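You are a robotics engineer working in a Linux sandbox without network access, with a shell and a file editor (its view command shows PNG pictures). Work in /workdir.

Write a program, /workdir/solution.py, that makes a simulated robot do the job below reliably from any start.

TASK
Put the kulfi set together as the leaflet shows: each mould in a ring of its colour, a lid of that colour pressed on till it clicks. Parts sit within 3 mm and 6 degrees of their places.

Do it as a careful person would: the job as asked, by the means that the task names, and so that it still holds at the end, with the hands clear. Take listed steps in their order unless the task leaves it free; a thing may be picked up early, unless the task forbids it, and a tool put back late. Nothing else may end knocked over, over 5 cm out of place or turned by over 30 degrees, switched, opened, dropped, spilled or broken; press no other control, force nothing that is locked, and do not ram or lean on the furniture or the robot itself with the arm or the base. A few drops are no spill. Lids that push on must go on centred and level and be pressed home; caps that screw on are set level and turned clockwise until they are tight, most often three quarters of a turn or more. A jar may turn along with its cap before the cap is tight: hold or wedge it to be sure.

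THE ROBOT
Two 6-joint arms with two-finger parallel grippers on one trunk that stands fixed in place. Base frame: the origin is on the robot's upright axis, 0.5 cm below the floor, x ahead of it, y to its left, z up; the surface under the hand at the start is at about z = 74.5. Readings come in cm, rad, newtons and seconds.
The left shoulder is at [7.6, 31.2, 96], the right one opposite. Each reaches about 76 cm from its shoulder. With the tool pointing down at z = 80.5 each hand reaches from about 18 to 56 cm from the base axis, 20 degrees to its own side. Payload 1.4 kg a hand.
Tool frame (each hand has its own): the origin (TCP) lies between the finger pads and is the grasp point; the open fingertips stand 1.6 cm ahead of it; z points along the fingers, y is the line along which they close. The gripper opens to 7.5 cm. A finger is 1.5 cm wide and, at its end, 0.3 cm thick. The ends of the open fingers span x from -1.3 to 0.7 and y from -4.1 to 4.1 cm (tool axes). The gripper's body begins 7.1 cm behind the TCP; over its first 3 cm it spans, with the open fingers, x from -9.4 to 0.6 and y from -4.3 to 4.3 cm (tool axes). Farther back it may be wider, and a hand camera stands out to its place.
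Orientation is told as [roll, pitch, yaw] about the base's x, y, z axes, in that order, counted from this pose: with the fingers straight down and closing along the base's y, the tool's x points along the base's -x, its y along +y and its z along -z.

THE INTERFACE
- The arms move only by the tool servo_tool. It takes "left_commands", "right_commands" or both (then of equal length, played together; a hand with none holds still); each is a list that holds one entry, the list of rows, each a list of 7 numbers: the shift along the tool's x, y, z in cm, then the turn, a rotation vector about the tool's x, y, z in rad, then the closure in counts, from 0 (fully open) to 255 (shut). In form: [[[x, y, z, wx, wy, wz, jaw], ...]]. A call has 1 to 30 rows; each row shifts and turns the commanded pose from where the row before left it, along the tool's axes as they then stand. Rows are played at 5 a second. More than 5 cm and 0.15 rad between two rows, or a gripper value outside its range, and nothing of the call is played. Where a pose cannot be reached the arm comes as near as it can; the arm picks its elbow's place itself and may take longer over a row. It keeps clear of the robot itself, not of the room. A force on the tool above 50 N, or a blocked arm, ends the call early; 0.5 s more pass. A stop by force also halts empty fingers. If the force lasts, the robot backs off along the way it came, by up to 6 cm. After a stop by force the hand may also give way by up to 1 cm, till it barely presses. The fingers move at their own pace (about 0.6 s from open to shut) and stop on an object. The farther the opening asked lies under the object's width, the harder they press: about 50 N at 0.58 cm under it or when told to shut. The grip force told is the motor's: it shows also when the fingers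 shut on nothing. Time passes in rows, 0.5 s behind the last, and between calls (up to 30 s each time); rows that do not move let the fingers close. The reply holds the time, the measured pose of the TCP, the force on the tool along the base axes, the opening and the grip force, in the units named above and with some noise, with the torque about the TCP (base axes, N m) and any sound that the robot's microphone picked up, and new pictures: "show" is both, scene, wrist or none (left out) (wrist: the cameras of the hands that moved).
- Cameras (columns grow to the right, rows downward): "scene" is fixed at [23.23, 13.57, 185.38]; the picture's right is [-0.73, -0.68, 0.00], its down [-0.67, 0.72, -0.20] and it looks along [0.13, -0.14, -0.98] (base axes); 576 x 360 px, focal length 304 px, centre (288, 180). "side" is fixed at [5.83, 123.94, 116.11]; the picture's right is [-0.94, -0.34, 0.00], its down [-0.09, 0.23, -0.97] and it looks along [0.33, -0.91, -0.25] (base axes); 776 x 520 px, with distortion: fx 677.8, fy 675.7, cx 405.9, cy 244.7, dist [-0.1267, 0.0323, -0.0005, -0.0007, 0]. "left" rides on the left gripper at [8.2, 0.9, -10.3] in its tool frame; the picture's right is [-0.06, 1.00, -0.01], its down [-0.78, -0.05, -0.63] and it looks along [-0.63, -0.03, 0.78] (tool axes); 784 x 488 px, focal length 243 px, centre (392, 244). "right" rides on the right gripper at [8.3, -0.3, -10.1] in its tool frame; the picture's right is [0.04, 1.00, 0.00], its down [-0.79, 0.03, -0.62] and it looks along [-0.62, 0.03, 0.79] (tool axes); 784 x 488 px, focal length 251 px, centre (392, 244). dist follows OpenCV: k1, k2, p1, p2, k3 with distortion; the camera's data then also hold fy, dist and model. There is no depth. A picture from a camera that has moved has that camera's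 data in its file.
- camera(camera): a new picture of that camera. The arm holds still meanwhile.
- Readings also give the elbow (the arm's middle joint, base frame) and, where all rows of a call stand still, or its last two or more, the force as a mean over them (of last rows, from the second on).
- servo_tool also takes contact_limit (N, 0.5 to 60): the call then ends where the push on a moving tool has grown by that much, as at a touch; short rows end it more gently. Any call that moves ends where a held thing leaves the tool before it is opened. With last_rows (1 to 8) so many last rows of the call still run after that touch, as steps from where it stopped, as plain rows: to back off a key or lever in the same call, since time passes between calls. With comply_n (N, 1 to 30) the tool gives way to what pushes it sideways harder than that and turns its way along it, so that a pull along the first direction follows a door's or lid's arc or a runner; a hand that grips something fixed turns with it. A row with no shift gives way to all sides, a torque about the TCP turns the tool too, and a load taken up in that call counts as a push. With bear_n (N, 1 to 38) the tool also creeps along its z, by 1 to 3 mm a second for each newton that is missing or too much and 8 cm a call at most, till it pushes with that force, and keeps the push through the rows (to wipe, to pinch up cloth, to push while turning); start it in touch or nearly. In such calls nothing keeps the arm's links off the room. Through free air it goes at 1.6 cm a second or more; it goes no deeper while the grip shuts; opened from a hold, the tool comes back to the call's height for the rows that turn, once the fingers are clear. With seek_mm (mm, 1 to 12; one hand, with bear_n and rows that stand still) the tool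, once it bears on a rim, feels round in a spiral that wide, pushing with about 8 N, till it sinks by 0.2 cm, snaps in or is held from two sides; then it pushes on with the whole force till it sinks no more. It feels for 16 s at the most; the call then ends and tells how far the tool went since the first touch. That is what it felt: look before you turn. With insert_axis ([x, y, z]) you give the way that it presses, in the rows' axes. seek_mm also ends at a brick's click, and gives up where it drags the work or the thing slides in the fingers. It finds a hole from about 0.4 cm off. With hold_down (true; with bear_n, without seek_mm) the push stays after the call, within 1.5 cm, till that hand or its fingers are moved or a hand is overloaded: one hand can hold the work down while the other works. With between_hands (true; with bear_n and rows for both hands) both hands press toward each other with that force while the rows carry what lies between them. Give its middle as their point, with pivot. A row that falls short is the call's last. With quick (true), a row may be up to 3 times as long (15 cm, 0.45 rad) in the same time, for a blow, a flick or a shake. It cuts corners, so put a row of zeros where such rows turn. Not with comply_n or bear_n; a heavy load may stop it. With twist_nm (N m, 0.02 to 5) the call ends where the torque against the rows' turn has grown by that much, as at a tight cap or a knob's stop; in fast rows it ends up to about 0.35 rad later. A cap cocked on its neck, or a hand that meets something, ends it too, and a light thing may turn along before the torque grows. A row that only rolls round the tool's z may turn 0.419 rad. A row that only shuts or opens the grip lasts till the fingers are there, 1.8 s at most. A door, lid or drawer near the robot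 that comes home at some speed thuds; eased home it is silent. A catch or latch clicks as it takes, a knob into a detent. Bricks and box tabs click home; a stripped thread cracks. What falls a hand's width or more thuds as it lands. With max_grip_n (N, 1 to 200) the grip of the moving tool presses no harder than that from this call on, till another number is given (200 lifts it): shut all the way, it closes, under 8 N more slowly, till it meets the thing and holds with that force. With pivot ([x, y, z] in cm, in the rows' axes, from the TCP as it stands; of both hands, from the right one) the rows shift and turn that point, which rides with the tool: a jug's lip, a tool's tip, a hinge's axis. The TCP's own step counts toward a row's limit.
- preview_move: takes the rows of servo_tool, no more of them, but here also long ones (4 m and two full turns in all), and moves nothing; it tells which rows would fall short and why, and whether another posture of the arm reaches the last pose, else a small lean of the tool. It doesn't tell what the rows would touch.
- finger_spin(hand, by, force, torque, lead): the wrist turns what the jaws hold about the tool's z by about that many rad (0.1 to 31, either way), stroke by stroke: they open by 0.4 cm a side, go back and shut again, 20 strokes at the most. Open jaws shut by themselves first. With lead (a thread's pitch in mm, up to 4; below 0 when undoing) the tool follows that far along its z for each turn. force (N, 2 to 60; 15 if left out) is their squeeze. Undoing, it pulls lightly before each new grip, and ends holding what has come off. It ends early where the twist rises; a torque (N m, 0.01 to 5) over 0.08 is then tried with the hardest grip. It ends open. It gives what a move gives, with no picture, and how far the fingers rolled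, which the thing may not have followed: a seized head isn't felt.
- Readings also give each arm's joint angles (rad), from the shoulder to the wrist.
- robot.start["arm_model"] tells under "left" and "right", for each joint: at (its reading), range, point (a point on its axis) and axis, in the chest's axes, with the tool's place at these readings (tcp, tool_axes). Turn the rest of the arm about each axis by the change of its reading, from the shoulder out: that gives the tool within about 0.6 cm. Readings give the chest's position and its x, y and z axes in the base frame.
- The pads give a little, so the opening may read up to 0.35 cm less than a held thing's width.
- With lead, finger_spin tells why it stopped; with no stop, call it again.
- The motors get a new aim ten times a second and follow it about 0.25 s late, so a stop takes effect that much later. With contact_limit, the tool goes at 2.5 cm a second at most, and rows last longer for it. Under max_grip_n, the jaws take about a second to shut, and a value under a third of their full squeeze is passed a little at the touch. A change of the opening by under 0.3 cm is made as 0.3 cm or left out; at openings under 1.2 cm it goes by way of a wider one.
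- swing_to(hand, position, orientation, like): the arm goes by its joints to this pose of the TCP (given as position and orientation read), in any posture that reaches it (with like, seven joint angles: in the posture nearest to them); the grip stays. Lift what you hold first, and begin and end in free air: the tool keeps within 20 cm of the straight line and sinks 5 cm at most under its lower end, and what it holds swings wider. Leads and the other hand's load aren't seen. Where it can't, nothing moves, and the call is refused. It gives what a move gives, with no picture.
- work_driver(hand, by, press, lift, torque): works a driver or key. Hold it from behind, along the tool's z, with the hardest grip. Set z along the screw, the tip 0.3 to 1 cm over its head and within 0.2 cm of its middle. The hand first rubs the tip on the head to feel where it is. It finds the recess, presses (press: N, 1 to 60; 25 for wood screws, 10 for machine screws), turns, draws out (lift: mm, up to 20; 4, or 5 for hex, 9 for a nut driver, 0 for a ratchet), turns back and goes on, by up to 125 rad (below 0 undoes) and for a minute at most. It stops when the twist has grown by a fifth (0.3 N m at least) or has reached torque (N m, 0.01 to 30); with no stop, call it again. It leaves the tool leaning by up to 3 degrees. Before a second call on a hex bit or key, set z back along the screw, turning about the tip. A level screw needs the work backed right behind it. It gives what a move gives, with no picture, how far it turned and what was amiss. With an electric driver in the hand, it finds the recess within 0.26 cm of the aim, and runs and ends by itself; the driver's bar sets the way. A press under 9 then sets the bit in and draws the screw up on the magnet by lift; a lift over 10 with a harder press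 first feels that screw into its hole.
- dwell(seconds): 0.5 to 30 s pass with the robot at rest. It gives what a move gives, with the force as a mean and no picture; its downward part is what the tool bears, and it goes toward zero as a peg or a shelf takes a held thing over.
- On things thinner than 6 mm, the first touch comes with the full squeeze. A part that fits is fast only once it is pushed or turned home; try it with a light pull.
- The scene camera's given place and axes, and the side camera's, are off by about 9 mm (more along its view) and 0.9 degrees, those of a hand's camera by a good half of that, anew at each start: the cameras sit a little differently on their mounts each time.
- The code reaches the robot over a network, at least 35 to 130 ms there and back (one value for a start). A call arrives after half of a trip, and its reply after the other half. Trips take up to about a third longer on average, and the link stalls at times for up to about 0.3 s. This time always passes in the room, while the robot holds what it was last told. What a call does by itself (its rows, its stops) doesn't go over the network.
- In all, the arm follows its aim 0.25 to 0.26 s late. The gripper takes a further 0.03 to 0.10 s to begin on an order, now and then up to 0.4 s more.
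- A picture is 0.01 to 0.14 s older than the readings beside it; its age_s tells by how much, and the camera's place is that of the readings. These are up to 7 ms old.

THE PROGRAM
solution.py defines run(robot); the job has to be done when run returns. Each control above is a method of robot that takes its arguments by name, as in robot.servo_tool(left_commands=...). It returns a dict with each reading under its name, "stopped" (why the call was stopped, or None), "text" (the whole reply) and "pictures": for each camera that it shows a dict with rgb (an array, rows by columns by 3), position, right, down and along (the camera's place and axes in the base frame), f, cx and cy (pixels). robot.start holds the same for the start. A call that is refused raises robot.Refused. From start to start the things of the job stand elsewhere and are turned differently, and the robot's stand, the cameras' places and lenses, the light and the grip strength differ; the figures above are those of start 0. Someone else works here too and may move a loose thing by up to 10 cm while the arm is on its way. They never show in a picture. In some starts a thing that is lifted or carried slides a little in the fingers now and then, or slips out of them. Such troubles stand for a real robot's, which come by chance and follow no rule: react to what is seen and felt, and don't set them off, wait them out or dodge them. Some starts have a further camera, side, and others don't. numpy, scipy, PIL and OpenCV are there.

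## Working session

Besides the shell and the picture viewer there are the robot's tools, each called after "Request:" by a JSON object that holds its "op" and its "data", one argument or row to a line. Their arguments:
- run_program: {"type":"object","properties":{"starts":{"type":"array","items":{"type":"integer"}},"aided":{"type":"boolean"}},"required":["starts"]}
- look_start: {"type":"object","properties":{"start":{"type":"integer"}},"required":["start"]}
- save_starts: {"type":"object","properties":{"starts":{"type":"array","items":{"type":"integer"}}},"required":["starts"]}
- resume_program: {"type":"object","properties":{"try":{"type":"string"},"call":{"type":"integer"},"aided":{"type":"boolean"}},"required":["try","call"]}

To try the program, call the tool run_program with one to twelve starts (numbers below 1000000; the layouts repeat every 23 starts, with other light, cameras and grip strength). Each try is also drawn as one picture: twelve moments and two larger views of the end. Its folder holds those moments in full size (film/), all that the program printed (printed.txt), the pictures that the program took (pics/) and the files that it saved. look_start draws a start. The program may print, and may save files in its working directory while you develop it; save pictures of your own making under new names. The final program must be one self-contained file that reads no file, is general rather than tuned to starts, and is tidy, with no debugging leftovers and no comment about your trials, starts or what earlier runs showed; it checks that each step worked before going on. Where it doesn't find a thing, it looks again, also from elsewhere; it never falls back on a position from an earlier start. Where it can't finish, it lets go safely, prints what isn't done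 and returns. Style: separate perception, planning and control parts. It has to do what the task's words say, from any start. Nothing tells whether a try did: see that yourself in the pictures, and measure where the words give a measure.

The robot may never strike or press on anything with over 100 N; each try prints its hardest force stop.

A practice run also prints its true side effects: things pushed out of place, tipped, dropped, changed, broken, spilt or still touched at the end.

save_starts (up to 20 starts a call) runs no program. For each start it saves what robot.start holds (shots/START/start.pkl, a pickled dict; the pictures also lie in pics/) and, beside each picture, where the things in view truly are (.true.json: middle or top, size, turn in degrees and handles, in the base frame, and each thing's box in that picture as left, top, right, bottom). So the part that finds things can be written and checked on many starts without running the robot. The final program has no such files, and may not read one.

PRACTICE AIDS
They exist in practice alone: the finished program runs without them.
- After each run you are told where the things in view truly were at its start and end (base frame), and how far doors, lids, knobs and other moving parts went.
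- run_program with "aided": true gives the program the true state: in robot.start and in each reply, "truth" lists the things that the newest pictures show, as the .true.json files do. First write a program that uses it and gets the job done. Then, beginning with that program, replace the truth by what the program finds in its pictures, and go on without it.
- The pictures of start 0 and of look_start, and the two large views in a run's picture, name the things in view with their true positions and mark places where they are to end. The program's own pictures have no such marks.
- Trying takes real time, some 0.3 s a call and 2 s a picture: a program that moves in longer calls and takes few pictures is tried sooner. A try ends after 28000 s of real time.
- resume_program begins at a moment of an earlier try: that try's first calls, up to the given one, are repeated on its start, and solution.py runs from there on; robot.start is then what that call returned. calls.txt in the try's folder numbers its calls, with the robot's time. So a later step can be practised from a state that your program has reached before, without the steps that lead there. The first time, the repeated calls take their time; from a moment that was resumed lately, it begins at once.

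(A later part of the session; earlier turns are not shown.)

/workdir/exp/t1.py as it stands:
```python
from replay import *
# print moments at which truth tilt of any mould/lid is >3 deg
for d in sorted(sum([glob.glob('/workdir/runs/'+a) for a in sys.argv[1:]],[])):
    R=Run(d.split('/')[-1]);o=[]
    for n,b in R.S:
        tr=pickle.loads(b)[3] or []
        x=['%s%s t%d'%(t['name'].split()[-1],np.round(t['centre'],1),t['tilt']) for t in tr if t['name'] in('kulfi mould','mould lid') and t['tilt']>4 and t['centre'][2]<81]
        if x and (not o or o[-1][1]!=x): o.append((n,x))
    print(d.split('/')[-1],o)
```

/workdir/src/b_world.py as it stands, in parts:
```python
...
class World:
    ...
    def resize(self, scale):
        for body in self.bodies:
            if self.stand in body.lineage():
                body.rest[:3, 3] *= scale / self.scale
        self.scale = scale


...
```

View /workdir/v/end.png

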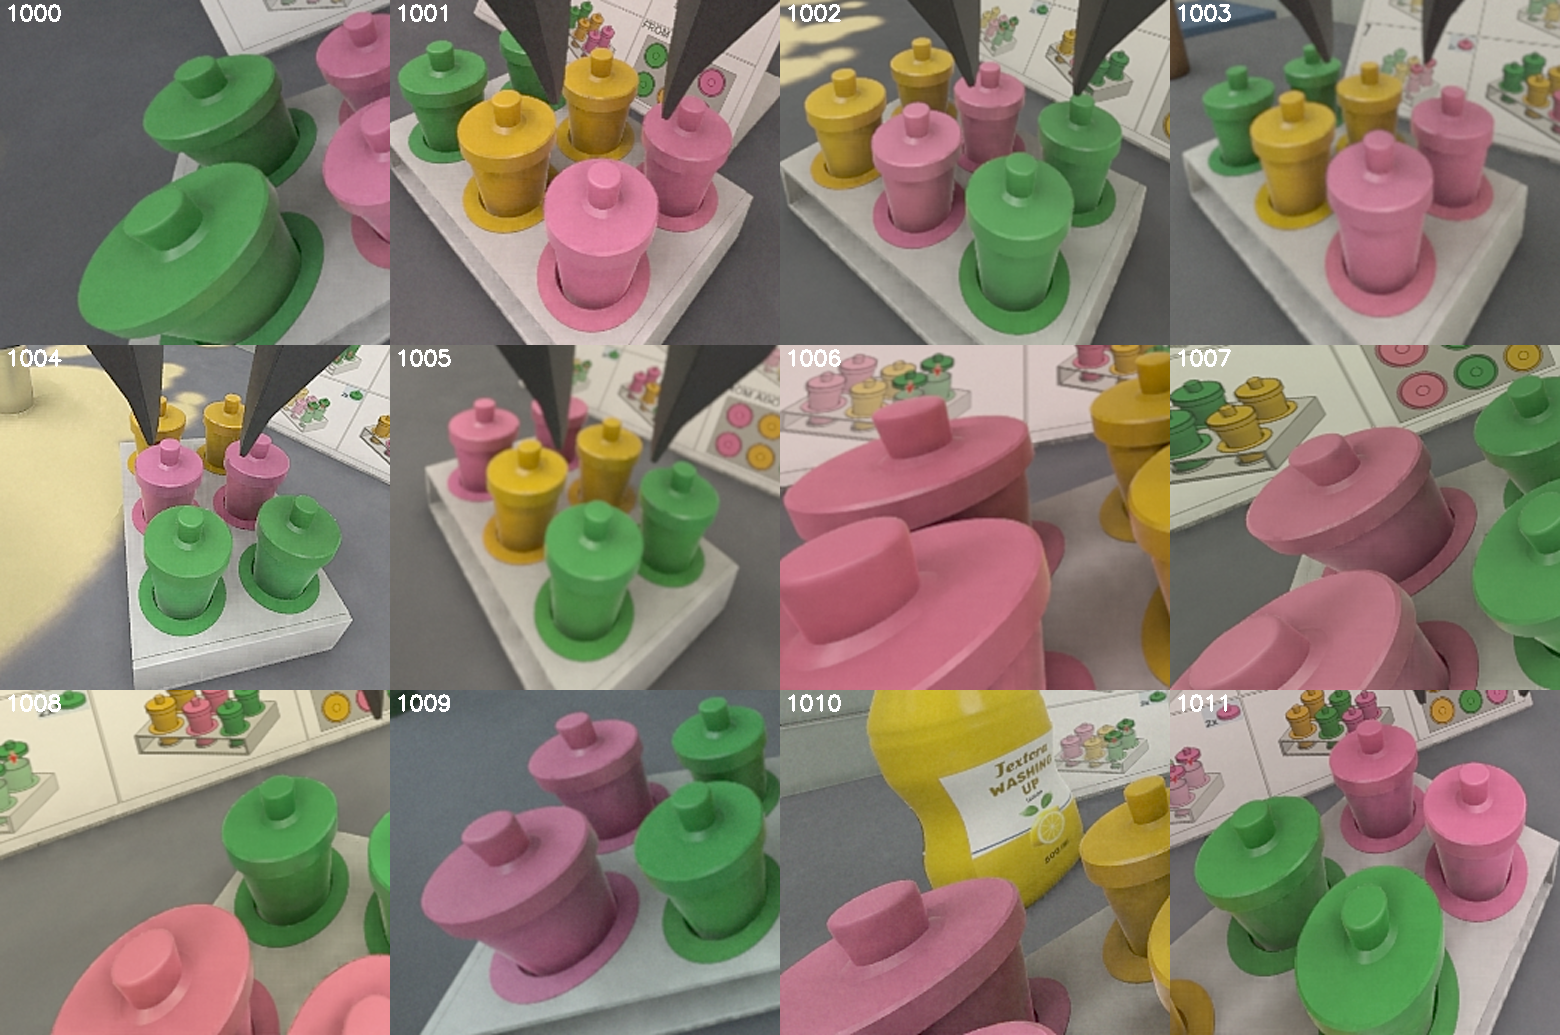

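```bash
cd /workdir && cat > exp/endview.py <<'E'
import sys,glob,cv2,numpy as np
T=[]
for d in sorted(sum([glob.glob('/workdir/runs/%s*'%a) for a in sys.argv[1:]],[])):
    f=sorted([f for f in glob.glob(d+'/pics/*.png') if 'left' in f or 'right' in f],key=lambda f:int(f.split('/')[-1].split('_')[0]))[-1]
    c=cv2.resize(cv2.imread(f)[:340,230:][::-1,::-1],(520,320),interpolation=cv2.INTER_AREA)
    c=np.ascontiguousarray((255*(c/255.)**.75).astype(np.uint8))
    cv2.putText(c,d.split('start')[-1],(5,20),0,.7,(255,255,255),2);T.append(c)
while len(T)%3: T.append(T[0]*0)
cv2.imwrite('/workdir/v/end.png',np.vstack([np.hstack(T[i:i+3]) for i in range(0,len(T),3)]))
E
python exp/endview.py '029_start100[06789]' '029_start101'; ls runs/029_start1011/pics/*.png | xargs -n1 basename | tr '\n' ' '
```

```text
000_left.png 000_right.png 000_scene.png 000_side.png 009_scene.png 011_left.png 014_left.png 016_left.png 018_left.png 022_right.png 025_right.png 027_right.png 029_right.png 032_scene.png 036_left.png 047_left.png 062_left.png 073_left.png 088_left.png 095_right.png 104_right.png 119_right.png 129_right.png 145_right.png 152_left.png 161_left.png 175_left.png 185_left.png 201_left.png 205_left.png 213_left.png 228_left.png 238_left.png 251_left.png 257_right.png 265_right.png 279_right.png 291_right.png 306_right.png 312_left.png 320_left.png 333_left.png 344_left.png 357_left.png 359_left.png 369_left.png 380_left.png 381_scene.png 383_left.png 392_left.png 403_left.png 412_left.png 432_left.png 435_left.png 441_left.png 453_left.png 462_left.png 481_left.png 484_left.png 492_left.png 502_left.png 512_left.png 533_left.png 539_right.png 548_right.png 559_right.png 569_right.png 588_right.png 594_left.png 602_left.png 613_left.png 622_left.png 641_left.png 643_left.png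 652_left.png 663_left.png 672_left.png 692_left.png 
```

View /workdir/v/end.png

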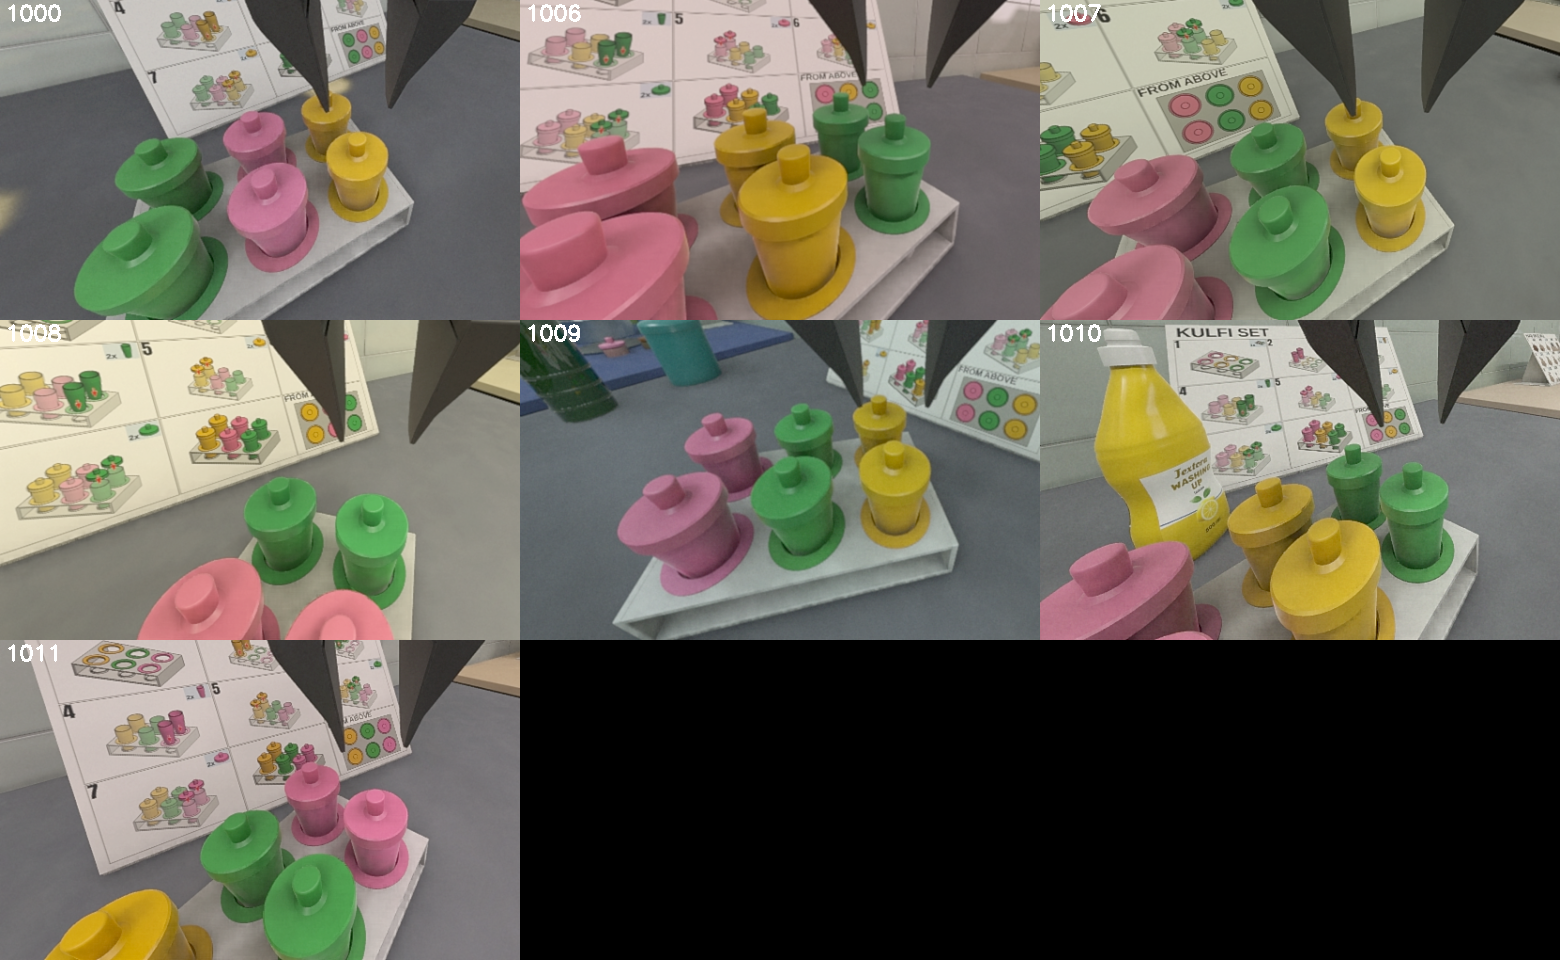

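```bash
cd /workdir && python - <<'E'
import cv2,numpy as np,glob
d='runs/029_start1011/pics/'
a=[cv2.resize(cv2.imread(d+f),(520,324)) for f in('369_left.png','380_left.png','383_left.png')]
b=[cv2.resize(cv2.imread(d+f)[40:280,80:465],(520,324),interpolation=cv2.INTER_CUBIC) for f in('032_scene.png','381_scene.png')]
d='runs/029_start1009/'
f=sorted(glob.glob(d+'pics/*left.png'))[-1]
b.append(cv2.resize(cv2.imread(f)[270:370,610:770][::-1,::-1],(520,324),interpolation=cv2.INTER_CUBIC))
c=[cv2.resize(cv2.imread(x),(520,324)) for x in (d+'pics/009_scene.png',d+'pics/011_left.png',sorted(glob.glob(d+'pics/*scene.png'))[-1])]
cv2.imwrite('v/a.png',np.vstack([np.hstack(r) for r in(a,b,c)]))
E
```

```text
(no output)
```

View /workdir/v/a.png

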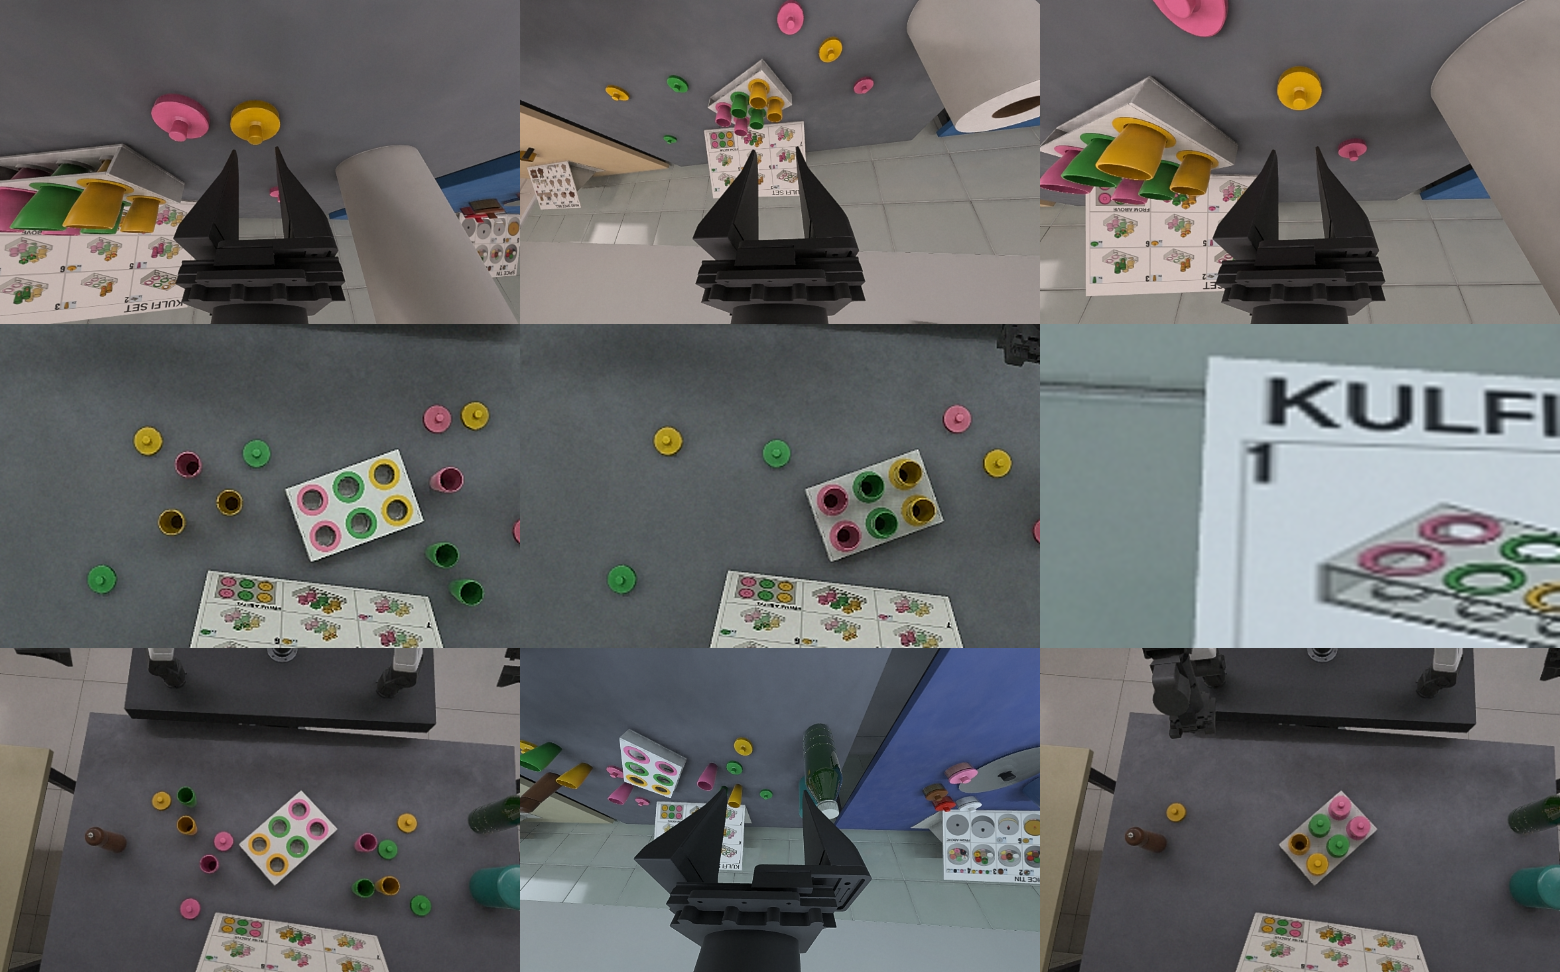

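Request:
{"op": "run_program", "data": {
  "starts": [1012,1013,1014,1015,1016,1017,1018,1019,1020,1021,1022,1023],
  "aided": false
}}

```text
start 1012: the program ran to its end; ended at 753 s after 621 calls; force stops 0; side effects: none; picture: runs/030_start1012/film.png
truly, at the start (base frame, cm): kulfi stand middle [50.8, 5.4, 76.6], turned -86.0 degrees; kulfi mould middle [63.3, -14.9, 78.7], turned 100.0 degrees; kulfi mould middle [64.4, 31.8, 78.7], turned 120.0 degrees; kulfi mould middle [51.2, -21.7, 78.7], turned 114.0 degrees; kulfi mould middle [58.9, -21.0, 78.7], turned 69.0 degrees; kulfi mould middle [62.3, 23.8, 78.7], turned 85.0 degrees; kulfi mould middle [44.6, 25.0, 78.7], turned 123.0 degrees; mould lid middle [43.7, -29.5, 75.8], turned 100.0 degrees; mould lid middle [44.1, 46.7, 75.8], turned 37.0 degrees; mould lid middle [60.5, -27.4, 75.8], turned 92.0 degrees; mould lid middle [58.6, 40.1, 75.8], turned 72.0 degrees; mould lid middle [50.5, -13.3, 75.8], turned 58.0 degrees; mould lid middle [54.1, 27.9, 75.8], turned 119.0 degrees; canister middle [34.2, -46.9, 82.7], turned -122.0 degrees; dark green bottle middle [67.1, -47.6, 87.1], turned -164.0 degrees
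truly, at the end (base frame, cm): kulfi stand middle [50.9, 5.4, 76.6], turned -86.0 degrees; kulfi mould middle [47.2, 11.9, 79.4], turned 89.0 degrees; kulfi mould middle [53.8, 12.3, 79.4], turned 98.0 degrees; kulfi mould middle [47.6, 5.2, 79.4], turned 157.0 degrees; kulfi mould middle [54.3, 5.6, 79.4], turned 109.0 degrees; kulfi mould middle [48.0, -1.4, 79.4], turned 68.0 degrees; kulfi mould middle [54.6, -0.9, 79.4], turned 75.0 degrees; mould lid middle [47.2, 11.9, 84.1], turned 147.0 degrees; mould lid middle [53.8, 12.3, 84.1], turned -7.0 degrees; mould lid middle [47.6, 5.2, 84.1], turned 129.0 degrees; mould lid middle [54.3, 5.6, 84.1], turned 39.0 degrees; mould lid middle [48.0, -1.4, 84.1], turned 73.0 degrees; mould lid middle [54.6, -0.9, 84.1], turned 89.0 degrees; canister middle [34.2, -46.9, 82.7], turned -122.0 degrees

start 1013: the program ran to its end; ended at 736 s after 596 calls; force stops 0; side effects: none; picture: runs/030_start1013/film.png
truly, at the start (base frame, cm): kulfi stand middle [46.1, 9.1, 76.2], turned -126.0 degrees; kulfi mould middle [56.8, 41.1, 78.3], turned 39.0 degrees; kulfi mould middle [53.9, 31.8, 78.3], turned 92.0 degrees; kulfi mould middle [66.4, -19.1, 78.3], turned 121.0 degrees; kulfi mould middle [43.8, -21.7, 78.3], turned 94.0 degrees; kulfi mould middle [60.2, -7.3, 78.3], turned 92.0 degrees; kulfi mould middle [39.6, 29.8, 78.3], turned 98.0 degrees; mould lid middle [50.7, -30.5, 75.3], turned 127.0 degrees; mould lid middle [40.4, 37.1, 75.3], turned 114.0 degrees; mould lid middle [56.1, -18.7, 75.3], turned 90.0 degrees; mould lid middle [49.4, 46.8, 75.3], turned 94.0 degrees; mould lid middle [67.4, 45.3, 75.3], turned 75.0 degrees; mould lid middle [45.6, -12.1, 75.3],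 turned 58.0 degrees; kitchen roll middle [44.2, -46.4, 85.5], turned -41.0 degrees; tumbler middle [42.2, 66.0, 78.6], turned 79.0 degrees
truly, at the end (base frame, cm): kulfi stand middle [46.1, 9.1, 76.2], turned -126.0 degrees; kulfi mould middle [53.0, 12.6, 79.0], turned 21.0 degrees; kulfi mould middle [47.4, 16.7, 79.0], turned 85.0 degrees; kulfi mould middle [43.4, 11.2, 79.0], turned 159.0 degrees; kulfi mould middle [49.0, 7.1, 79.0], turned 124.0 degrees; kulfi mould middle [45.1, 1.6, 79.0], turned 96.0 degrees; kulfi mould middle [39.4, 5.5, 79.0], turned 23.0 degrees; mould lid middle [47.4, 16.7, 83.8], turned -159.0 degrees; mould lid middle [53.0, 12.6, 83.8], turned 108.0 degrees; mould lid middle [43.4, 11.2, 83.8], turned 125.0 degrees; mould lid middle [49.0, 7.1, 83.8], turned 47.0 degrees; mould lid middle [39.4, 5.5, 83.8], turned 27.0 degrees; mould lid middle [45.1, 1.6, 83.8], turned 74.0 degrees; kitchen roll middle [44.2, -46.4, 85.5], turned -41.0 degrees

start 1014: the program ran to its end; ended at 811 s after 645 calls; force stops 0; side effects: none; picture: runs/030_start1014/film.png
truly, at the start (base frame, cm): kulfi stand middle [43.5, 11.9, 76.8], turned -49.0 degrees; kulfi mould middle [58.8, -11.8, 79.1], turned 119.0 degrees; kulfi mould middle [63.8, 33.6, 79.1], turned 113.0 degrees; kulfi mould middle [51.5, -14.7, 79.1], turned 94.0 degrees; kulfi mould middle [52.2, 34.6, 79.1], turned 87.0 degrees; kulfi mould middle [59.6, -1.0, 79.1], turned 129.0 degrees; kulfi mould middle [40.9, 31.1, 79.1], turned 74.0 degrees; mould lid middle [34.8, 44.0, 76.0], turned 107.0 degrees; mould lid middle [43.1, 50.7, 76.0], turned 85.0 degrees; mould lid middle [63.2, -24.1, 76.0], turned 86.0 degrees; mould lid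 middle [49.5, -5.8, 76.0], turned 104.0 degrees; mould lid middle [43.3, -24.2, 76.0], turned 73.0 degrees; mould lid middle [51.9, 45.6, 76.0], turned 70.0 degrees; mill case middle [18.5, 57.1, 81.6], turned -151.0 degrees
truly, at the end (base frame, cm): kulfi stand middle [43.6, 12.0, 76.8], turned -49.0 degrees; kulfi mould middle [36.1, 15.0, 79.8], turned 142.0 degrees; kulfi mould middle [41.6, 19.7, 79.8], turned 89.0 degrees; kulfi mould middle [40.9, 9.6, 79.8], turned 123.0 degrees; kulfi mould middle [46.4, 14.3, 79.8], turned 58.0 degrees; kulfi mould middle [45.6, 4.1, 79.8], turned -176.0 degrees; kulfi mould middle [51.2, 8.8, 79.8], turned 52.0 degrees; mould lid middle [36.1, 15.0, 85.0], turned 38.0 degrees; mould lid middle [41.6, 19.7, 85.0], turned 28.0 degrees; mould lid middle [40.9, 9.6, 85.0], turned 128.0 degrees; mould lid middle [46.4, 14.3, 85.0], turned 111.0 degrees; mould lid middle [45.6, 4.1, 85.0], turned 105.0 degrees; mould lid middle [51.2, 8.8, 85.0], turned 27.0 degrees; mill case middle [18.5, 57.1, 81.6], turned -151.0 degrees
Looking again, as the arm stopped in row 19 (left hand): the held thing left the tool.

start 1015: the program ran to its end; ended at 971 s after 723 calls; force stops 0; side effects: none; picture: runs/030_start1015/film.png
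truly, at the start (base frame, cm): kulfi stand middle [55.4, 11.4, 77.1], turned -88.0 degrees; kulfi mould middle [56.8, -8.9, 79.3], turned 89.0 degrees; kulfi mould middle [59.3, 28.1, 79.3], turned 100.0 degrees; kulfi mould middle [54.6, -14.7, 79.3], turned 100.0 degrees; kulfi mould middle [46.8, 28.2, 79.3], turned 118.0 degrees; kulfi mould middle [62.5, 33.2, 79.3], turned 83.0 degrees; kulfi mould middle [39.7, -4.0, 79.3], turned 108.0 degrees; mould lid middle [68.0, 41.5, 76.2], turned 82.0 degrees; mould lid middle [49.7, -9.2, 76.2], turned 75.0 degrees; mould lid middle [46.6, -26.4, 76.2], turned 49.0 degrees; mould lid middle [64.0, -23.5, 76.2], turned 132.0 degrees; mould lid middle [47.5, 41.6, 76.2], turned 96.0 degrees; mould lid middle [44.5, 48.3, 76.2], turned 98.0 degrees; steel tumbler middle [59.5, -41.8, 79.4], turned -148.0 degrees
truly, at the end (base frame, cm): kulfi stand middle [55.4, 11.4, 77.1], turned -88.0 degrees; kulfi mould middle [51.6, 18.6, 80.0], turned 116.0 degrees; kulfi mould middle [59.0, 18.8, 80.0], turned 48.0 degrees; kulfi mould middle [51.8, 11.3, 80.0], turned 109.0 degrees; kulfi mould middle [59.1, 11.4, 80.0], turned 128.0 degrees; kulfi mould middle [52.0, 3.9, 80.0], turned 24.0 degrees; kulfi mould middle [59.4, 4.2, 80.0], turned 102.0 degrees; mould lid middle [51.6, 18.6, 85.2], turned 58.0 degrees; mould lid middle [59.0, 18.8, 85.2], turned 104.0 degrees; mould lid middle [59.1, 11.4, 85.2], turned 127.0 degrees; mould lid middle [51.8, 11.3, 85.2], turned 143.0 degrees; mould lid middle [52.0, 3.9, 85.2], turned 51.0 degrees; mould lid middle [59.4, 4.2, 85.2], turned 47.0 degrees

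start 1016: the program ran to its end; ended at 808 s after 611 calls; force stops 0; side effects: none; picture: runs/030_start1016/film.png
truly, at the start (base frame, cm): kulfi stand middle [53.8, 11.6, 76.2], turned -79.0 degrees; kulfi mould middle [59.8, -15.3, 78.2], turned 57.0 degrees; kulfi mould middle [32.1, 18.7, 78.2], turned 91.0 degrees; kulfi mould middle [60.5, 45.7, 78.2], turned 52.0 degrees; kulfi mould middle [39.3, -8.1, 78.2], turned 104.0 degrees; kulfi mould middle [54.4, -7.4, 78.2], turned 110.0 degrees; kulfi mould middle [48.5, 32.3, 78.2], turned 82.0 degrees; mould lid middle [62.9, -25.3, 75.3], turned 102.0 degrees; mould lid middle [37.2, 30.6, 75.3], turned 53.0 degrees; mould lid middle [44.5, 47.4, 75.3], turned 98.0 degrees; mould lid middle [42.4, -1.3, 75.3], turned 117.0 degrees; mould lid middle [53.0, 52.3, 75.3], turned 68.0 degrees; mould lid middle [46.7, -17.8, 75.3], turned 98.0 degrees; washing-up liquid middle [46.9, -37.9, 85.2], turned 90.0 degrees; mill case middle [29.8, 64.7, 81.1], turned -63.0 degrees; leaflet middle [72.9, 18.3, 87.7], turned -80.0 degrees
truly, at the end (base frame, cm): kulfi stand middle [53.8, 11.6, 76.2], turned -79.0 degrees; kulfi mould middle [49.3, 17.6, 78.9], turned 89.0 degrees; kulfi mould middle [55.9, 18.9, 78.9], turned 141.0 degrees; kulfi mould middle [50.6, 10.9, 78.9], turned 0.0 degrees; kulfi mould middle [57.3, 12.3, 78.9], turned 116.0 degrees; kulfi mould middle [52.0, 4.4, 78.9], turned 147.0 degrees; kulfi mould middle [58.6, 5.6, 78.9], turned 91.0 degrees; mould lid middle [49.3, 17.6, 83.7], turned 157.0 degrees; mould lid middle [55.9, 18.9, 83.7], turned 65.0 degrees; mould lid middle [50.6, 10.9, 83.7], turned 50.0 degrees; mould lid middle [57.3, 12.3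, 83.7], turned 165.0 degrees; mould lid middle [58.6, 5.6, 83.7], turned 42.0 degrees; mould lid middle [52.0, 4.4, 83.7], turned 117.0 degrees; mill case middle [29.8, 64.7, 81.1], turned -63.0 degrees; washing-up liquid middle [46.9, -37.9, 85.2], turned 90.0 degrees

start 1017: the program ran to its end; ended at 769 s after 615 calls; force stops 0; side effects: none; picture: runs/030_start1017/film.png
truly, at the start (base frame, cm): kulfi stand middle [43.8, 13.5, 76.6], turned -83.0 degrees; kulfi mould middle [43.0, 30.0, 78.9], turned 81.0 degrees; kulfi mould middle [63.3, -1.1, 78.9], turned 74.0 degrees; kulfi mould middle [58.7, -7.8, 78.9], turned 99.0 degrees; kulfi mould middle [65.1, 27.4, 78.9], turned 128.0 degrees; kulfi mould middle [56.5, 17.7, 78.9], turned 93.0 degrees; kulfi mould middle [35.5, -6.1, 78.9], turned 63.0 degrees; mould lid middle [38.0, -21.5, 75.7], turned 73.0 degrees; mould lid middle [56.5, 51.8, 75.7], turned 82.0 degrees; mould lid middle [50.1, 36.9, 75.7], turned 101.0 degrees; mould lid middle [69.7, -16.2, 75.7], turned 81.0 degrees; mould lid middle [45.7, -12.8, 75.7], turned 108.0 degrees; mould lid middle [35.7, 37.3, 75.7], turned 132.0 degrees; tumbler middle [17.0, 51.1, 78.8], turned 43.0 degrees; mill case middle [63.5, -33.5, 81.3], turned 112.0 degrees
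truly, at the end (base frame, cm): kulfi stand middle [43.8, 13.5, 76.6], turned -83.0 degrees; kulfi mould middle [46.6, 21.4, 79.7], turned 66.0 degrees; kulfi mould middle [39.2, 20.5, 79.7], turned 91.0 degrees; kulfi mould middle [40.1, 13.1, 79.7], turned 126.0 degrees; kulfi mould middle [47.6, 14.1, 79.7], turned 85.0 degrees; kulfi mould middle [41.1, 5.7, 79.7], turned 71.0 degrees; kulfi mould middle [48.5, 6.6, 79.7], turned 73.0 degrees; mould lid middle [39.2, 20.5, 85.0], turned 115.0 degrees; mould lid middle [46.6, 21.4, 85.0], turned 47.0 degrees; mould lid middle [47.6, 14.1, 85.0], turned 71.0 degrees; mould lid middle [40.1, 13.1, 85.0], turned 102.0 degrees; mould lid middle [41.1, 5.7, 85.0], turned 130.0 degrees; mould lid middle [48.5, 6.6, 85.0], turned 90.0 degrees; tumbler middle [17.0, 51.1, 78.8], turned 43.0 degrees
Looking again, as the yellow lid is not where it was.

start 1018: the program ran to its end; ended at 716 s after 580 calls; force stops 0; side effects: none; picture: runs/030_start1018/film.png
truly, at the start (base frame, cm): kulfi stand middle [47.7, 2.5, 75.8], turned -69.0 degrees; kulfi mould middle [35.6, -22.1, 77.8], turned 104.0 degrees; kulfi mould middle [54.5, 24.9, 77.8], turned 96.0 degrees; kulfi mould middle [58.5, -13.1, 77.8], turned 100.0 degrees; kulfi mould middle [50.3, -24.8, 77.8], turned 91.0 degrees; kulfi mould middle [66.6, 32.6, 77.8], turned 82.0 degrees; kulfi mould middle [41.2, 28.6, 77.8], turned 116.0 degrees; mould lid middle [56.3, 35.0, 75.0], turned 134.0 degrees; mould lid middle [66.3, -34.4, 75.0], turned 74.0 degrees; mould lid middle [57.3, 43.1, 75.0], turned 58.0 degrees; mould lid middle [52.0, -33.8, 75.0], turned 71.0 degrees; mould lid middle [44.5, 38.4, 75.0], turned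 96.0 degrees; mould lid middle [36.9, -12.1, 75.0], turned 110.0 degrees; dark green bottle middle [49.0, 60.7, 86.2], turned -89.0 degrees
truly, at the end (base frame, cm): kulfi stand middle [47.8, 2.5, 75.8], turned -69.0 degrees; kulfi mould middle [42.4, 7.5, 78.5], turned 134.0 degrees; kulfi mould middle [48.6, 9.8, 78.5], turned 75.0 degrees; kulfi mould middle [44.7, 1.3, 78.5], turned 147.0 degrees; kulfi mould middle [50.9, 3.6, 78.5], turned 160.0 degrees; kulfi mould middle [47.1, -5.0, 78.5], turned 11.0 degrees; kulfi mould middle [53.3, -2.5, 78.5], turned 84.0 degrees; mould lid middle [48.6, 9.8, 83.2], turned 102.0 degrees; mould lid middle [42.4, 7.5, 83.2], turned 125.0 degrees; mould lid middle [50.9, 3.6, 83.2], turned 13.0 degrees; mould lid middle [44.7, 1.3, 83.2], turned 116.0 degrees; mould lid middle [47.1, -5.0, 83.2], turned 43.0 degrees; mould lid middle [53.3, -2.5, 83.2], turned 110.0 degrees; dark green bottle middle [49.0, 60.7, 86.2], turned -89.0 degrees

start 1019: the program ran to its end; ended at 814 s after 641 calls; force stops 0; side effects: none; picture: runs/030_start1019/film.png
truly, at the start (base frame, cm): kulfi stand middle [52.4, 8.8, 75.8], turned -52.0 degrees; kulfi mould middle [58.8, 37.4, 77.9], turned 56.0 degrees; kulfi mould middle [65.7, -22.1, 77.9], turned 81.0 degrees; kulfi mould middle [47.6, 24.7, 77.9], turned 51.0 degrees; kulfi mould middle [60.8, -13.5, 77.9], turned 68.0 degrees; kulfi mould middle [61.5, 29.3, 77.9], turned 76.0 degrees; kulfi mould middle [50.0, -17.8, 77.9], turned 108.0 degrees; mould lid middle [49.3, 44.6, 75.0], turned 118.0 degrees; mould lid middle [41.0, -30.8, 75.0], turned 55.0 degrees; mould lid middle [40.8, 34.0, 75.0], turned 88.0 degrees; mould lid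 middle [58.6, -32.9, 75.0], turned 89.0 degrees; mould lid middle [59.2, 47.7, 75.0], turned 94.0 degrees; mould lid middle [42.0, -11.8, 75.0], turned 119.0 degrees; kitchen roll middle [37.8, 63.6, 85.1], turned -60.0 degrees
truly, at the end (base frame, cm): kulfi stand middle [52.4, 8.8, 75.8], turned -52.0 degrees; kulfi mould middle [50.9, 16.3, 78.6], turned 31.0 degrees; kulfi mould middle [45.5, 12.1, 78.6], turned 120.0 degrees; kulfi mould middle [55.1, 10.9, 78.6], turned 34.0 degrees; kulfi mould middle [49.8, 6.7, 78.6], turned 80.0 degrees; kulfi mould middle [54.0, 1.2, 78.6], turned 84.0 degrees; kulfi mould middle [59.4, 5.5, 78.6], turned 141.0 degrees; mould lid middle [50.9, 16.3, 83.5], turned 83.0 degrees; mould lid middle [45.5, 12.1, 83.5], turned 102.0 degrees; mould lid middle [55.1, 10.9, 83.5], turned 61.0 degrees; mould lid middle [49.8, 6.7, 83.5], turned 141.0 degrees; mould lid middle [54.0, 1.2, 83.5], turned 45.0 degrees; mould lid middle [59.4, 5.5, 83.5], turned 167.0 degrees; kitchen roll middle [37.8, 63.6, 85.1], turned -60.0 degrees
Looking again, as the pink lid is not where it was.

start 1020: the program ran to its end; ended at 847 s after 622 calls; force stops 0; side effects: none; picture: runs/030_start1020/film.png
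truly, at the start (base frame, cm): kulfi stand middle [50.6, 6.4, 75.9], turned -54.0 degrees; kulfi mould middle [59.1, -15.4, 78.0], turned 68.0 degrees; kulfi mould middle [54.3, 34.5, 78.0], turned 93.0 degrees; kulfi mould middle [55.9, -21.9, 78.0], turned 76.0 degrees; kulfi mould middle [37.6, -13.7, 78.0], turned 73.0 degrees; kulfi mould middle [44.1, 26.9, 78.0], turned 131.0 degrees; kulfi mould middle [57.2, 25.9, 78.0], turned 98.0 degrees; mould lid middle [45.9, 33.7, 75.1], turned 89.0 degrees; mould lid middle [41.9, -24.2, 75.1], turned 66.0 degrees; mould lid middle [37.2, 31.5, 75.1], turned 133.0 degrees; mould lid middle [43.8, -11.4, 75.1], turned 109.0 degrees; mould lid middle [66.1, 41.7, 75.1], turned 82.0 degrees; mould lid middle [64.9, -30.3, 75.1], turned 82.0 degrees; kitchen roll middle [41.6, -40.8, 85.3], turned 124.0 degrees; water bottle middle [39.9, 47.5, 87.1], turned 122.0 degrees; mill case middle [56.8, 60.2, 80.9], turned -95.0 degrees
truly, at the end (base frame, cm): kulfi stand middle [50.6, 6.4, 75.9], turned -54.0 degrees; kulfi mould middle [44.1, 9.8, 78.7], turned 86.0 degrees; kulfi mould middle [49.4, 13.6, 78.7], turned 66.0 degrees; kulfi mould middle [48.0, 4.5, 78.7], turned 146.0 degrees; kulfi mould middle [53.4, 8.3, 78.7], turned 103.0 degrees; kulfi mould middle [57.3, 3.0, 78.7], turned 94.0 degrees; kulfi mould middle [52.0, -1.0, 78.7], turned 56.0 degrees; mould lid middle [49.4, 13.6, 83.4], turned 62.0 degrees; mould lid middle [44.1, 9.8, 83.4], turned 116.0 degrees; mould lid middle [53.4, 8.3, 83.4], turned 106.0 degrees; mould lid middle [48.0, 4.5, 83.4], turned 129.0 degrees; mould lid middle [52.0, -1.0, 83.4], turned 38.0 degrees; mould lid middle [57.3, 3.0, 83.4], turned 141.0 degrees; water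 bottle middle [39.9, 47.5, 87.1], turned 122.0 degrees; kitchen roll middle [41.6, -40.8, 85.3], turned 124.0 degrees
Looking again, as a yellow lid nearby is not where it was.

start 1021: the program ran to its end; ended at 709 s after 587 calls; force stops 0; side effects: none; picture: runs/030_start1021/film.png
truly, at the start (base frame, cm): kulfi stand middle [46.5, 9.9, 76.3], turned -71.0 degrees; kulfi mould middle [42.7, 32.6, 78.5], turned 107.0 degrees; kulfi mould middle [48.8, -17.4, 78.5], turned 135.0 degrees; kulfi mould middle [59.1, -15.5, 78.5], turned 94.0 degrees; kulfi mould middle [53.6, 38.4, 78.5], turned 80.0 degrees; kulfi mould middle [57.3, -2.4, 78.5], turned 89.0 degrees; kulfi mould middle [59.8, 30.3, 78.5], turned 62.0 degrees; mould lid middle [37.3, 28.1, 75.5], turned 54.0 degrees; mould lid middle [43.9, 40.7, 75.5], turned 119.0 degrees; mould lid middle [35.0, -8.8, 75.5], turned 70.0 degrees; mould lid middle [51.4, -31.4, 75.5], turned 72.0 degrees; mould lid middle [61.4, -25.4, 75.5], turned 109.0 degrees; mould lid middle [48.9, 54.5, 75.5], turned 130.0 degrees; tumbler middle [36.3, -42.9, 78.7], turned -78.0 degrees
truly, at the end (base frame, cm): kulfi stand middle [46.5, 9.9, 76.3], turned -71.0 degrees; kulfi mould middle [47.5, 17.5, 79.1], turned 87.0 degrees; kulfi mould middle [41.0, 15.3, 79.1], turned 170.0 degrees; kulfi mould middle [43.3, 8.8, 79.1], turned 147.0 degrees; kulfi mould middle [49.8, 11.0, 79.1], turned 33.0 degrees; kulfi mould middle [52.1, 4.4, 79.1], turned 123.0 degrees; kulfi mould middle [45.6, 2.3, 79.1], turned 19.0 degrees; mould lid middle [47.5, 17.5, 84.1], turned 41.0 degrees; mould lid middle [41.0, 15.3, 84.1], turned 82.0 degrees; mould lid middle [49.8, 11.0, 84.1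], turned 99.0 degrees; mould lid middle [43.3, 8.8, 84.1], turned 119.0 degrees; mould lid middle [45.6, 2.3, 84.1], turned 143.0 degrees; mould lid middle [52.1, 4.4, 84.1], turned 73.0 degrees; tumbler middle [36.3, -42.9, 78.7], turned -78.0 degrees
Looking again, as the pink mould is not where it was.

start 1022: the program ran to its end; ended at 837 s after 629 calls; force stops 0; side effects: none; picture: runs/030_start1022/film.png
truly, at the start (base frame, cm): kulfi stand middle [44.5, 3.3, 76.8], turned -74.0 degrees; kulfi mould middle [65.3, -20.7, 79.0], turned 105.0 degrees; kulfi mould middle [47.4, 22.9, 79.0], turned 75.0 degrees; kulfi mould middle [55.0, 20.6, 79.0], turned 58.0 degrees; kulfi mould middle [63.2, 29.8, 79.0], turned 75.0 degrees; kulfi mould middle [58.1, -11.8, 79.0], turned 52.0 degrees; kulfi mould middle [42.6, -21.7, 79.0], turned 73.0 degrees; mould lid middle [54.1, 41.5, 76.0], turned 111.0 degrees; mould lid middle [39.4, 32.9, 76.0], turned 108.0 degrees; mould lid middle [67.2, -32.9, 76.0], turned 92.0 degrees; mould lid middle [40.5, -14.9, 76.0], turned 68.0 degrees; mould lid middle [65.3, 41.9, 76.0], turned 59.0 degrees; mould lid middle [56.6, -31.6, 76.0], turned 133.0 degrees; canister middle [36.6, 58.5, 82.8], turned -75.0 degrees; mill case middle [41.4, -45.8, 81.7], turned -93.0 degrees; dark green bottle middle [62.9, -52.5, 87.1], turned -159.0 degrees
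truly, at the end (base frame, cm): kulfi stand middle [44.5, 3.3, 76.8], turned -74.0 degrees; kulfi mould middle [39.2, 8.9, 79.7], turned 121.0 degrees; kulfi mould middle [45.9, 10.9, 79.7], turned 60.0 degrees; kulfi mould middle [47.9, 4.2, 79.7], turned 35.0 degrees; kulfi mould middle [41.2, 2.3, 79.7], turned 26.0 degrees; kulfi mould middle [43.1, -4.4, 79.7], turned 105.0 degrees; kulfi mould middle [49.8, -2.4, 79.7], turned 133.0 degrees; mould lid middle [45.9, 10.9, 84.7], turned 71.0 degrees; mould lid middle [39.2, 8.9, 84.7], turned 70.0 degrees; mould lid middle [41.2, 2.3, 84.7], turned 150.0 degrees; mould lid middle [47.9, 4.2, 84.7], turned 90.0 degrees; mould lid middle [43.1, -4.4, 84.7], turned 3.0 degrees; mould lid middle [49.8, -2.4, 84.7], turned -167.0 degrees; canister middle [36.6, 58.5, 82.8], turned -75.0 degrees; mill case middle [41.4, -45.8, 81.7], turned -93.0 degrees

start 1023: the program ran to its end; ended at 824 s after 653 calls; force stops 0; side effects: none; picture: runs/030_start1023/film.png
truly, at the start (base frame, cm): kulfi stand middle [50.4, 10.1, 76.3], turned -101.0 degrees; kulfi mould middle [62.6, 33.7, 78.3], turned 84.0 degrees; kulfi mould middle [45.6, -20.5, 78.3], turned 63.0 degrees; kulfi mould middle [53.0, -20.6, 78.3], turned 41.0 degrees; kulfi mould middle [62.0, 13.0, 78.3], turned 70.0 degrees; kulfi mould middle [59.5, 22.9, 78.3], turned 84.0 degrees; kulfi mould middle [57.5, -11.5, 78.3], turned 79.0 degrees; mould lid middle [55.2, -35.8, 75.4], turned 113.0 degrees; mould lid middle [46.6, -7.0, 75.4], turned 53.0 degrees; mould lid middle [68.0, 43.0, 75.4], turned 100.0 degrees; mould lid middle [47.7, -34.5, 75.4], turned 94.0 degrees; mould lid middle [49.5, 39.0, 75.4],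 turned 102.0 degrees; mould lid middle [43.1, 34.1, 75.4], turned 99.0 degrees; steel tumbler middle [39.6, 60.3, 78.8], turned -133.0 degrees
truly, at the end (base frame, cm): kulfi stand middle [50.5, 10.1, 76.3], turned -101.0 degrees; kulfi mould middle [55.2, 16.1, 79.0], turned 64.0 degrees; kulfi mould middle [48.5, 17.4, 79.0], turned 86.0 degrees; kulfi mould middle [53.8, 9.4, 79.0], turned 69.0 degrees; kulfi mould middle [47.2, 10.8, 79.0], turned 142.0 degrees; kulfi mould middle [46.0, 4.1, 79.0], turned 58.0 degrees; kulfi mould middle [52.5, 2.9, 79.0], turned 108.0 degrees; mould lid middle [48.5, 17.4, 83.8], turned 168.0 degrees; mould lid middle [55.2, 16.1, 83.8], turned 80.0 degrees; mould lid middle [47.2, 10.8, 83.8], turned 59.0 degrees; mould lid middle [53.8, 9.4, 83.8], turned 140.0 degrees; mould lid middle [52.5, 2.9, 83.8], turned 59.0 degrees; mould lid middle [46.0, 4.1, 83.8], turned 59.0 degrees; steel tumbler middle [39.6, 60.3, 78.8], turned -133.0 degrees
Looking again, as the pink lid is not where it was.
```

```bash
cd /workdir && cat > exp/meas.py <<'E'
import sys,numpy as np
for l in sys.stdin.read().strip().split('\n'):
    v=np.array(l.split(),float);n,c,a,P=int(v[0]),v[1:3],np.radians(v[3]),v[4:].reshape(-1,2)
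    R=np.array([[np.cos(a),-np.sin(a)],[np.sin(a),np.cos(a)]]);L=(P-c)@R
    G=np.c_[np.round(L[:,0]/7),np.sign(L[:,1])/2];p=(G*L).sum()/(G*G).sum()
    print(n,len({*map(tuple,G)}),'pitch %.2f'%p,'mm off',np.round(10*np.linalg.norm(L-p*G,axis=1),1))
E
python exp/meas.py <<'E'
1000 50.4 10.1 -101 55.1 16.1 48.4 17.4 53.8 9.4 47.2 10.8 52.6 2.8 45.9 4.1
1001 52.9 2.2 -95 57.1 9.1 49.9 9.7 49.3 2.5 56.6 1.9 48.7 -4.8 56.0 -5.3
1002 47.9 0.7 -86 44.2 7.0 50.8 7.5 51.2 1.0 44.7 0.5 45.2 -6.0 51.7 -5.6
1003 55.5 13.0 -90 52.3 19.7 58.9 19.6 52.3 13.0 59.0 13.0 52.3 6.3 58.9 6.3
1004 51.0 9.0 -119 51.4 16.6 57.3 13.3 48.1 10.6 54.1 7.3 44.9 4.7 50.8 1.4
1005 51.6 12.5 -94 55.4 18.8 48.8 19.2 48.4 12.7 55.0 12.3 48.0 6.1 54.6 5.6
1006 52.9 3.2 -84 55.6 10.1 49.0 9.4 49.7 2.9 56.3 3.5 50.4 -3.7 57.0 -3.1
1007 53.7 12.1 -94 50.9 19.2 57.8 18.7 50.3 12.4 57.2 11.8 49.9 5.4 56.6 5.0
1008 49.2 11.0 -43 41.9 13.2 46.6 18.1 47.0 8.5 51.6 13.5 56.6 8.8 51.9 3.8
1009 49.0 4.4 -45 41.2 7.1 46.5 12.3 51.7 6.9 46.4 1.8 51.6 -3.4 56.9 1.6
1010 45.4 3.1 -81 41.0 9.4 47.8 10.3 42.0 2.6 48.8 3.7 43.1 -4.2 49.9 -3.2
1011 51.6 13.2 -67 52.2 20.6 46.0 18.0 54.8 14.5 48.6 11.9 57.4 8.3 51.2 5.7
1012 50.9 5.4 -86 47.2 11.9 53.8 12.3 47.6 5.2 54.3 5.6 48.0 -1.4 54.6 -0.9
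1013 46.1 9.1 -126 53.0 12.6 47.4 16.7 43.4 11.2 49.0 7.1 45.1 1.6 39.4 5.5
1014 43.6 12.0 -49 36.1 15.0 41.6 19.7 40.9 9.6 46.4 14.3 45.6 4.1 51.2 8.8
1015 55.4 11.4 -88 51.6 18.6 59.0 18.8 51.8 11.3 59.1 11.4 52.0 3.9 59.4 4.2
1016 53.8 11.6 -79 49.3 17.6 55.9 18.9 50.6 10.9 57.3 12.3 52.0 4.4 58.6 5.6
1017 43.8 13.5 -83 46.6 21.4 39.2 20.5 40.1 13.1 47.6 14.1 41.1 5.7 48.5 6.6
1018 47.8 2.5 -69 42.4 7.5 48.6 9.8 44.7 1.3 50.9 3.6 47.1 -5.0 53.3 -2.5
1019 52.4 8.8 -52 50.9 16.3 45.5 12.1 55.1 10.9 49.8 6.7 54.0 1.2 59.4 5.5
1020 50.6 6.4 -54 44.1 9.8 49.4 13.6 48.0 4.5 53.4 8.3 57.3 3.0 52.0 -1.0
1021 46.5 9.9 -71 47.5 17.5 41.0 15.3 43.3 8.8 49.8 11.0 52.1 4.4 45.6 2.3
1022 44.5 3.3 -74 39.2 8.9 45.9 10.9 47.9 4.2 41.2 2.3 43.1 -4.4 49.8 -2.4
1023 50.5 10.1 -101 55.2 16.1 48.5 17.4 53.8 9.4 47.2 10.8 46.0 4.1 52.5 2.9
E
python exp/endview.py 030; ls runs/030_start1014/pics/*.png | xargs -n1 basename | tr '\n' ' '; cd exp; python t1.py '028*' | tail -12
```

```text
1000 6 pitch 6.78 mm off [0.8 0.3 0.9 1.4 1.7 1.2]
1001 6 pitch 7.26 mm off [0.5 0.5 0.2 0.9 1.  1.3]
1002 6 pitch 6.54 mm off [0.2 1.  0.8 0.7 1.2 0.8]
1003 6 pitch 6.66 mm off [1.4 0.9 1.3 1.7 1.4 0.8]
1004 6 pitch 6.78 mm off [0.8 0.5 0.8 1.5 1.5 1.2]
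1005 6 pitch 6.59 mm off [0.7 1.1 0.9 1.1 1.6 1.9]
1006 6 pitch 6.62 mm off [1.  0.9 1.  1.2 1.  1.3]
1007 6 pitch 6.88 mm off [1.5 1.9 0.7 0.9 1.4 0.5]
1008 6 pitch 6.84 mm off [0.5 0.9 1.3 0.7 0.8 0.5]
1009 6 pitch 7.41 mm off [1.  1.3 1.4 0.3 0.6 1.9]
1010 6 pitch 6.86 mm off [0.9 1.4 0.4 0.6 0.2 0.7]
1011 6 pitch 6.69 mm off [1.5 1.1 1.2 0.8 1.2 0.7]
1012 6 pitch 6.64 mm off [1.3 0.7 0.3 0.9 0.8 1.2]
1013 6 pitch 6.85 mm off [1.  0.6 1.1 1.3 2.6 1.2]
1014 6 pitch 7.25 mm off [0.9 1.5 0.4 1.  0.5 1.5]
1015 6 pitch 7.34 mm off [1.2 2.  0.7 1.3 0.4 0.8]
1016 6 pitch 6.76 mm off [1.1 0.7 1.3 1.9 2.4 1.9]
1017 6 pitch 7.47 mm off [0.3 0.5 0.6 1.7 1.2 1. ]
1018 6 pitch 6.63 mm off [0.7 1.1 0.1 0.9 1.2 0.3]
1019 6 pitch 6.88 mm off [0.4 0.4 0.2 1.1 1.  0.6]
1020 6 pitch 6.63 mm off [0.8 1.2 1.  1.3 1.2 2. ]
1021 6 pitch 6.90 mm off [0.5 0.1 0.7 0.4 1.3 1.2]
1022 6 pitch 6.94 mm off [1.3 0.4 0.8 0.6 0.7 0.5]
1023 6 pitch 6.74 mm off [1.1 0.4 0.6 0.6 1.  0.7]
000_left.png 000_right.png 000_scene.png 000_side.png 009_scene.png 011_left.png 014_left.png 016_left.png 018_left.png 022_right.png 025_right.png 027_right.png 029_right.png 032_scene.png 036_left.png 045_left.png 061_left.png 073_left.png 089_left.png 095_right.png 099_right.png 119_right.png 131_right.png 148_right.png 154_left.png 161_left.png 176_left.png 188_left.png 202_left.png 208_right.png 217_right.png 231_right.png 243_right.png 257_right.png 262_left.png 269_left.png 283_left.png 294_left.png 310_left.png 315_right.png 323_right.png 334_right.png 346_right.png 359_right.png 364_left.png 372_left.png 383_left.png 392_left.png 412_left.png 414_left.png 423_left.png 436_left.png 437_scene.png 439_left.png 448_left.png 458_left.png 468_left.png 485_left.png 488_left.png 497_left.png 507_left.png 515_left.png 535_left.png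 540_right.png 548_right.png 559_right.png 567_right.png 588_right.png 593_left.png 601_left.png 612_left.png 621_left.png 641_left.png 645_right.png 654_right.png 665_right.png 673_right.png 691_right.png 028_start125 []
028_start13 []
028_start150 []
028_start168 []
028_start178 []
028_start39 []
028_start40 []
028_start41 []
```

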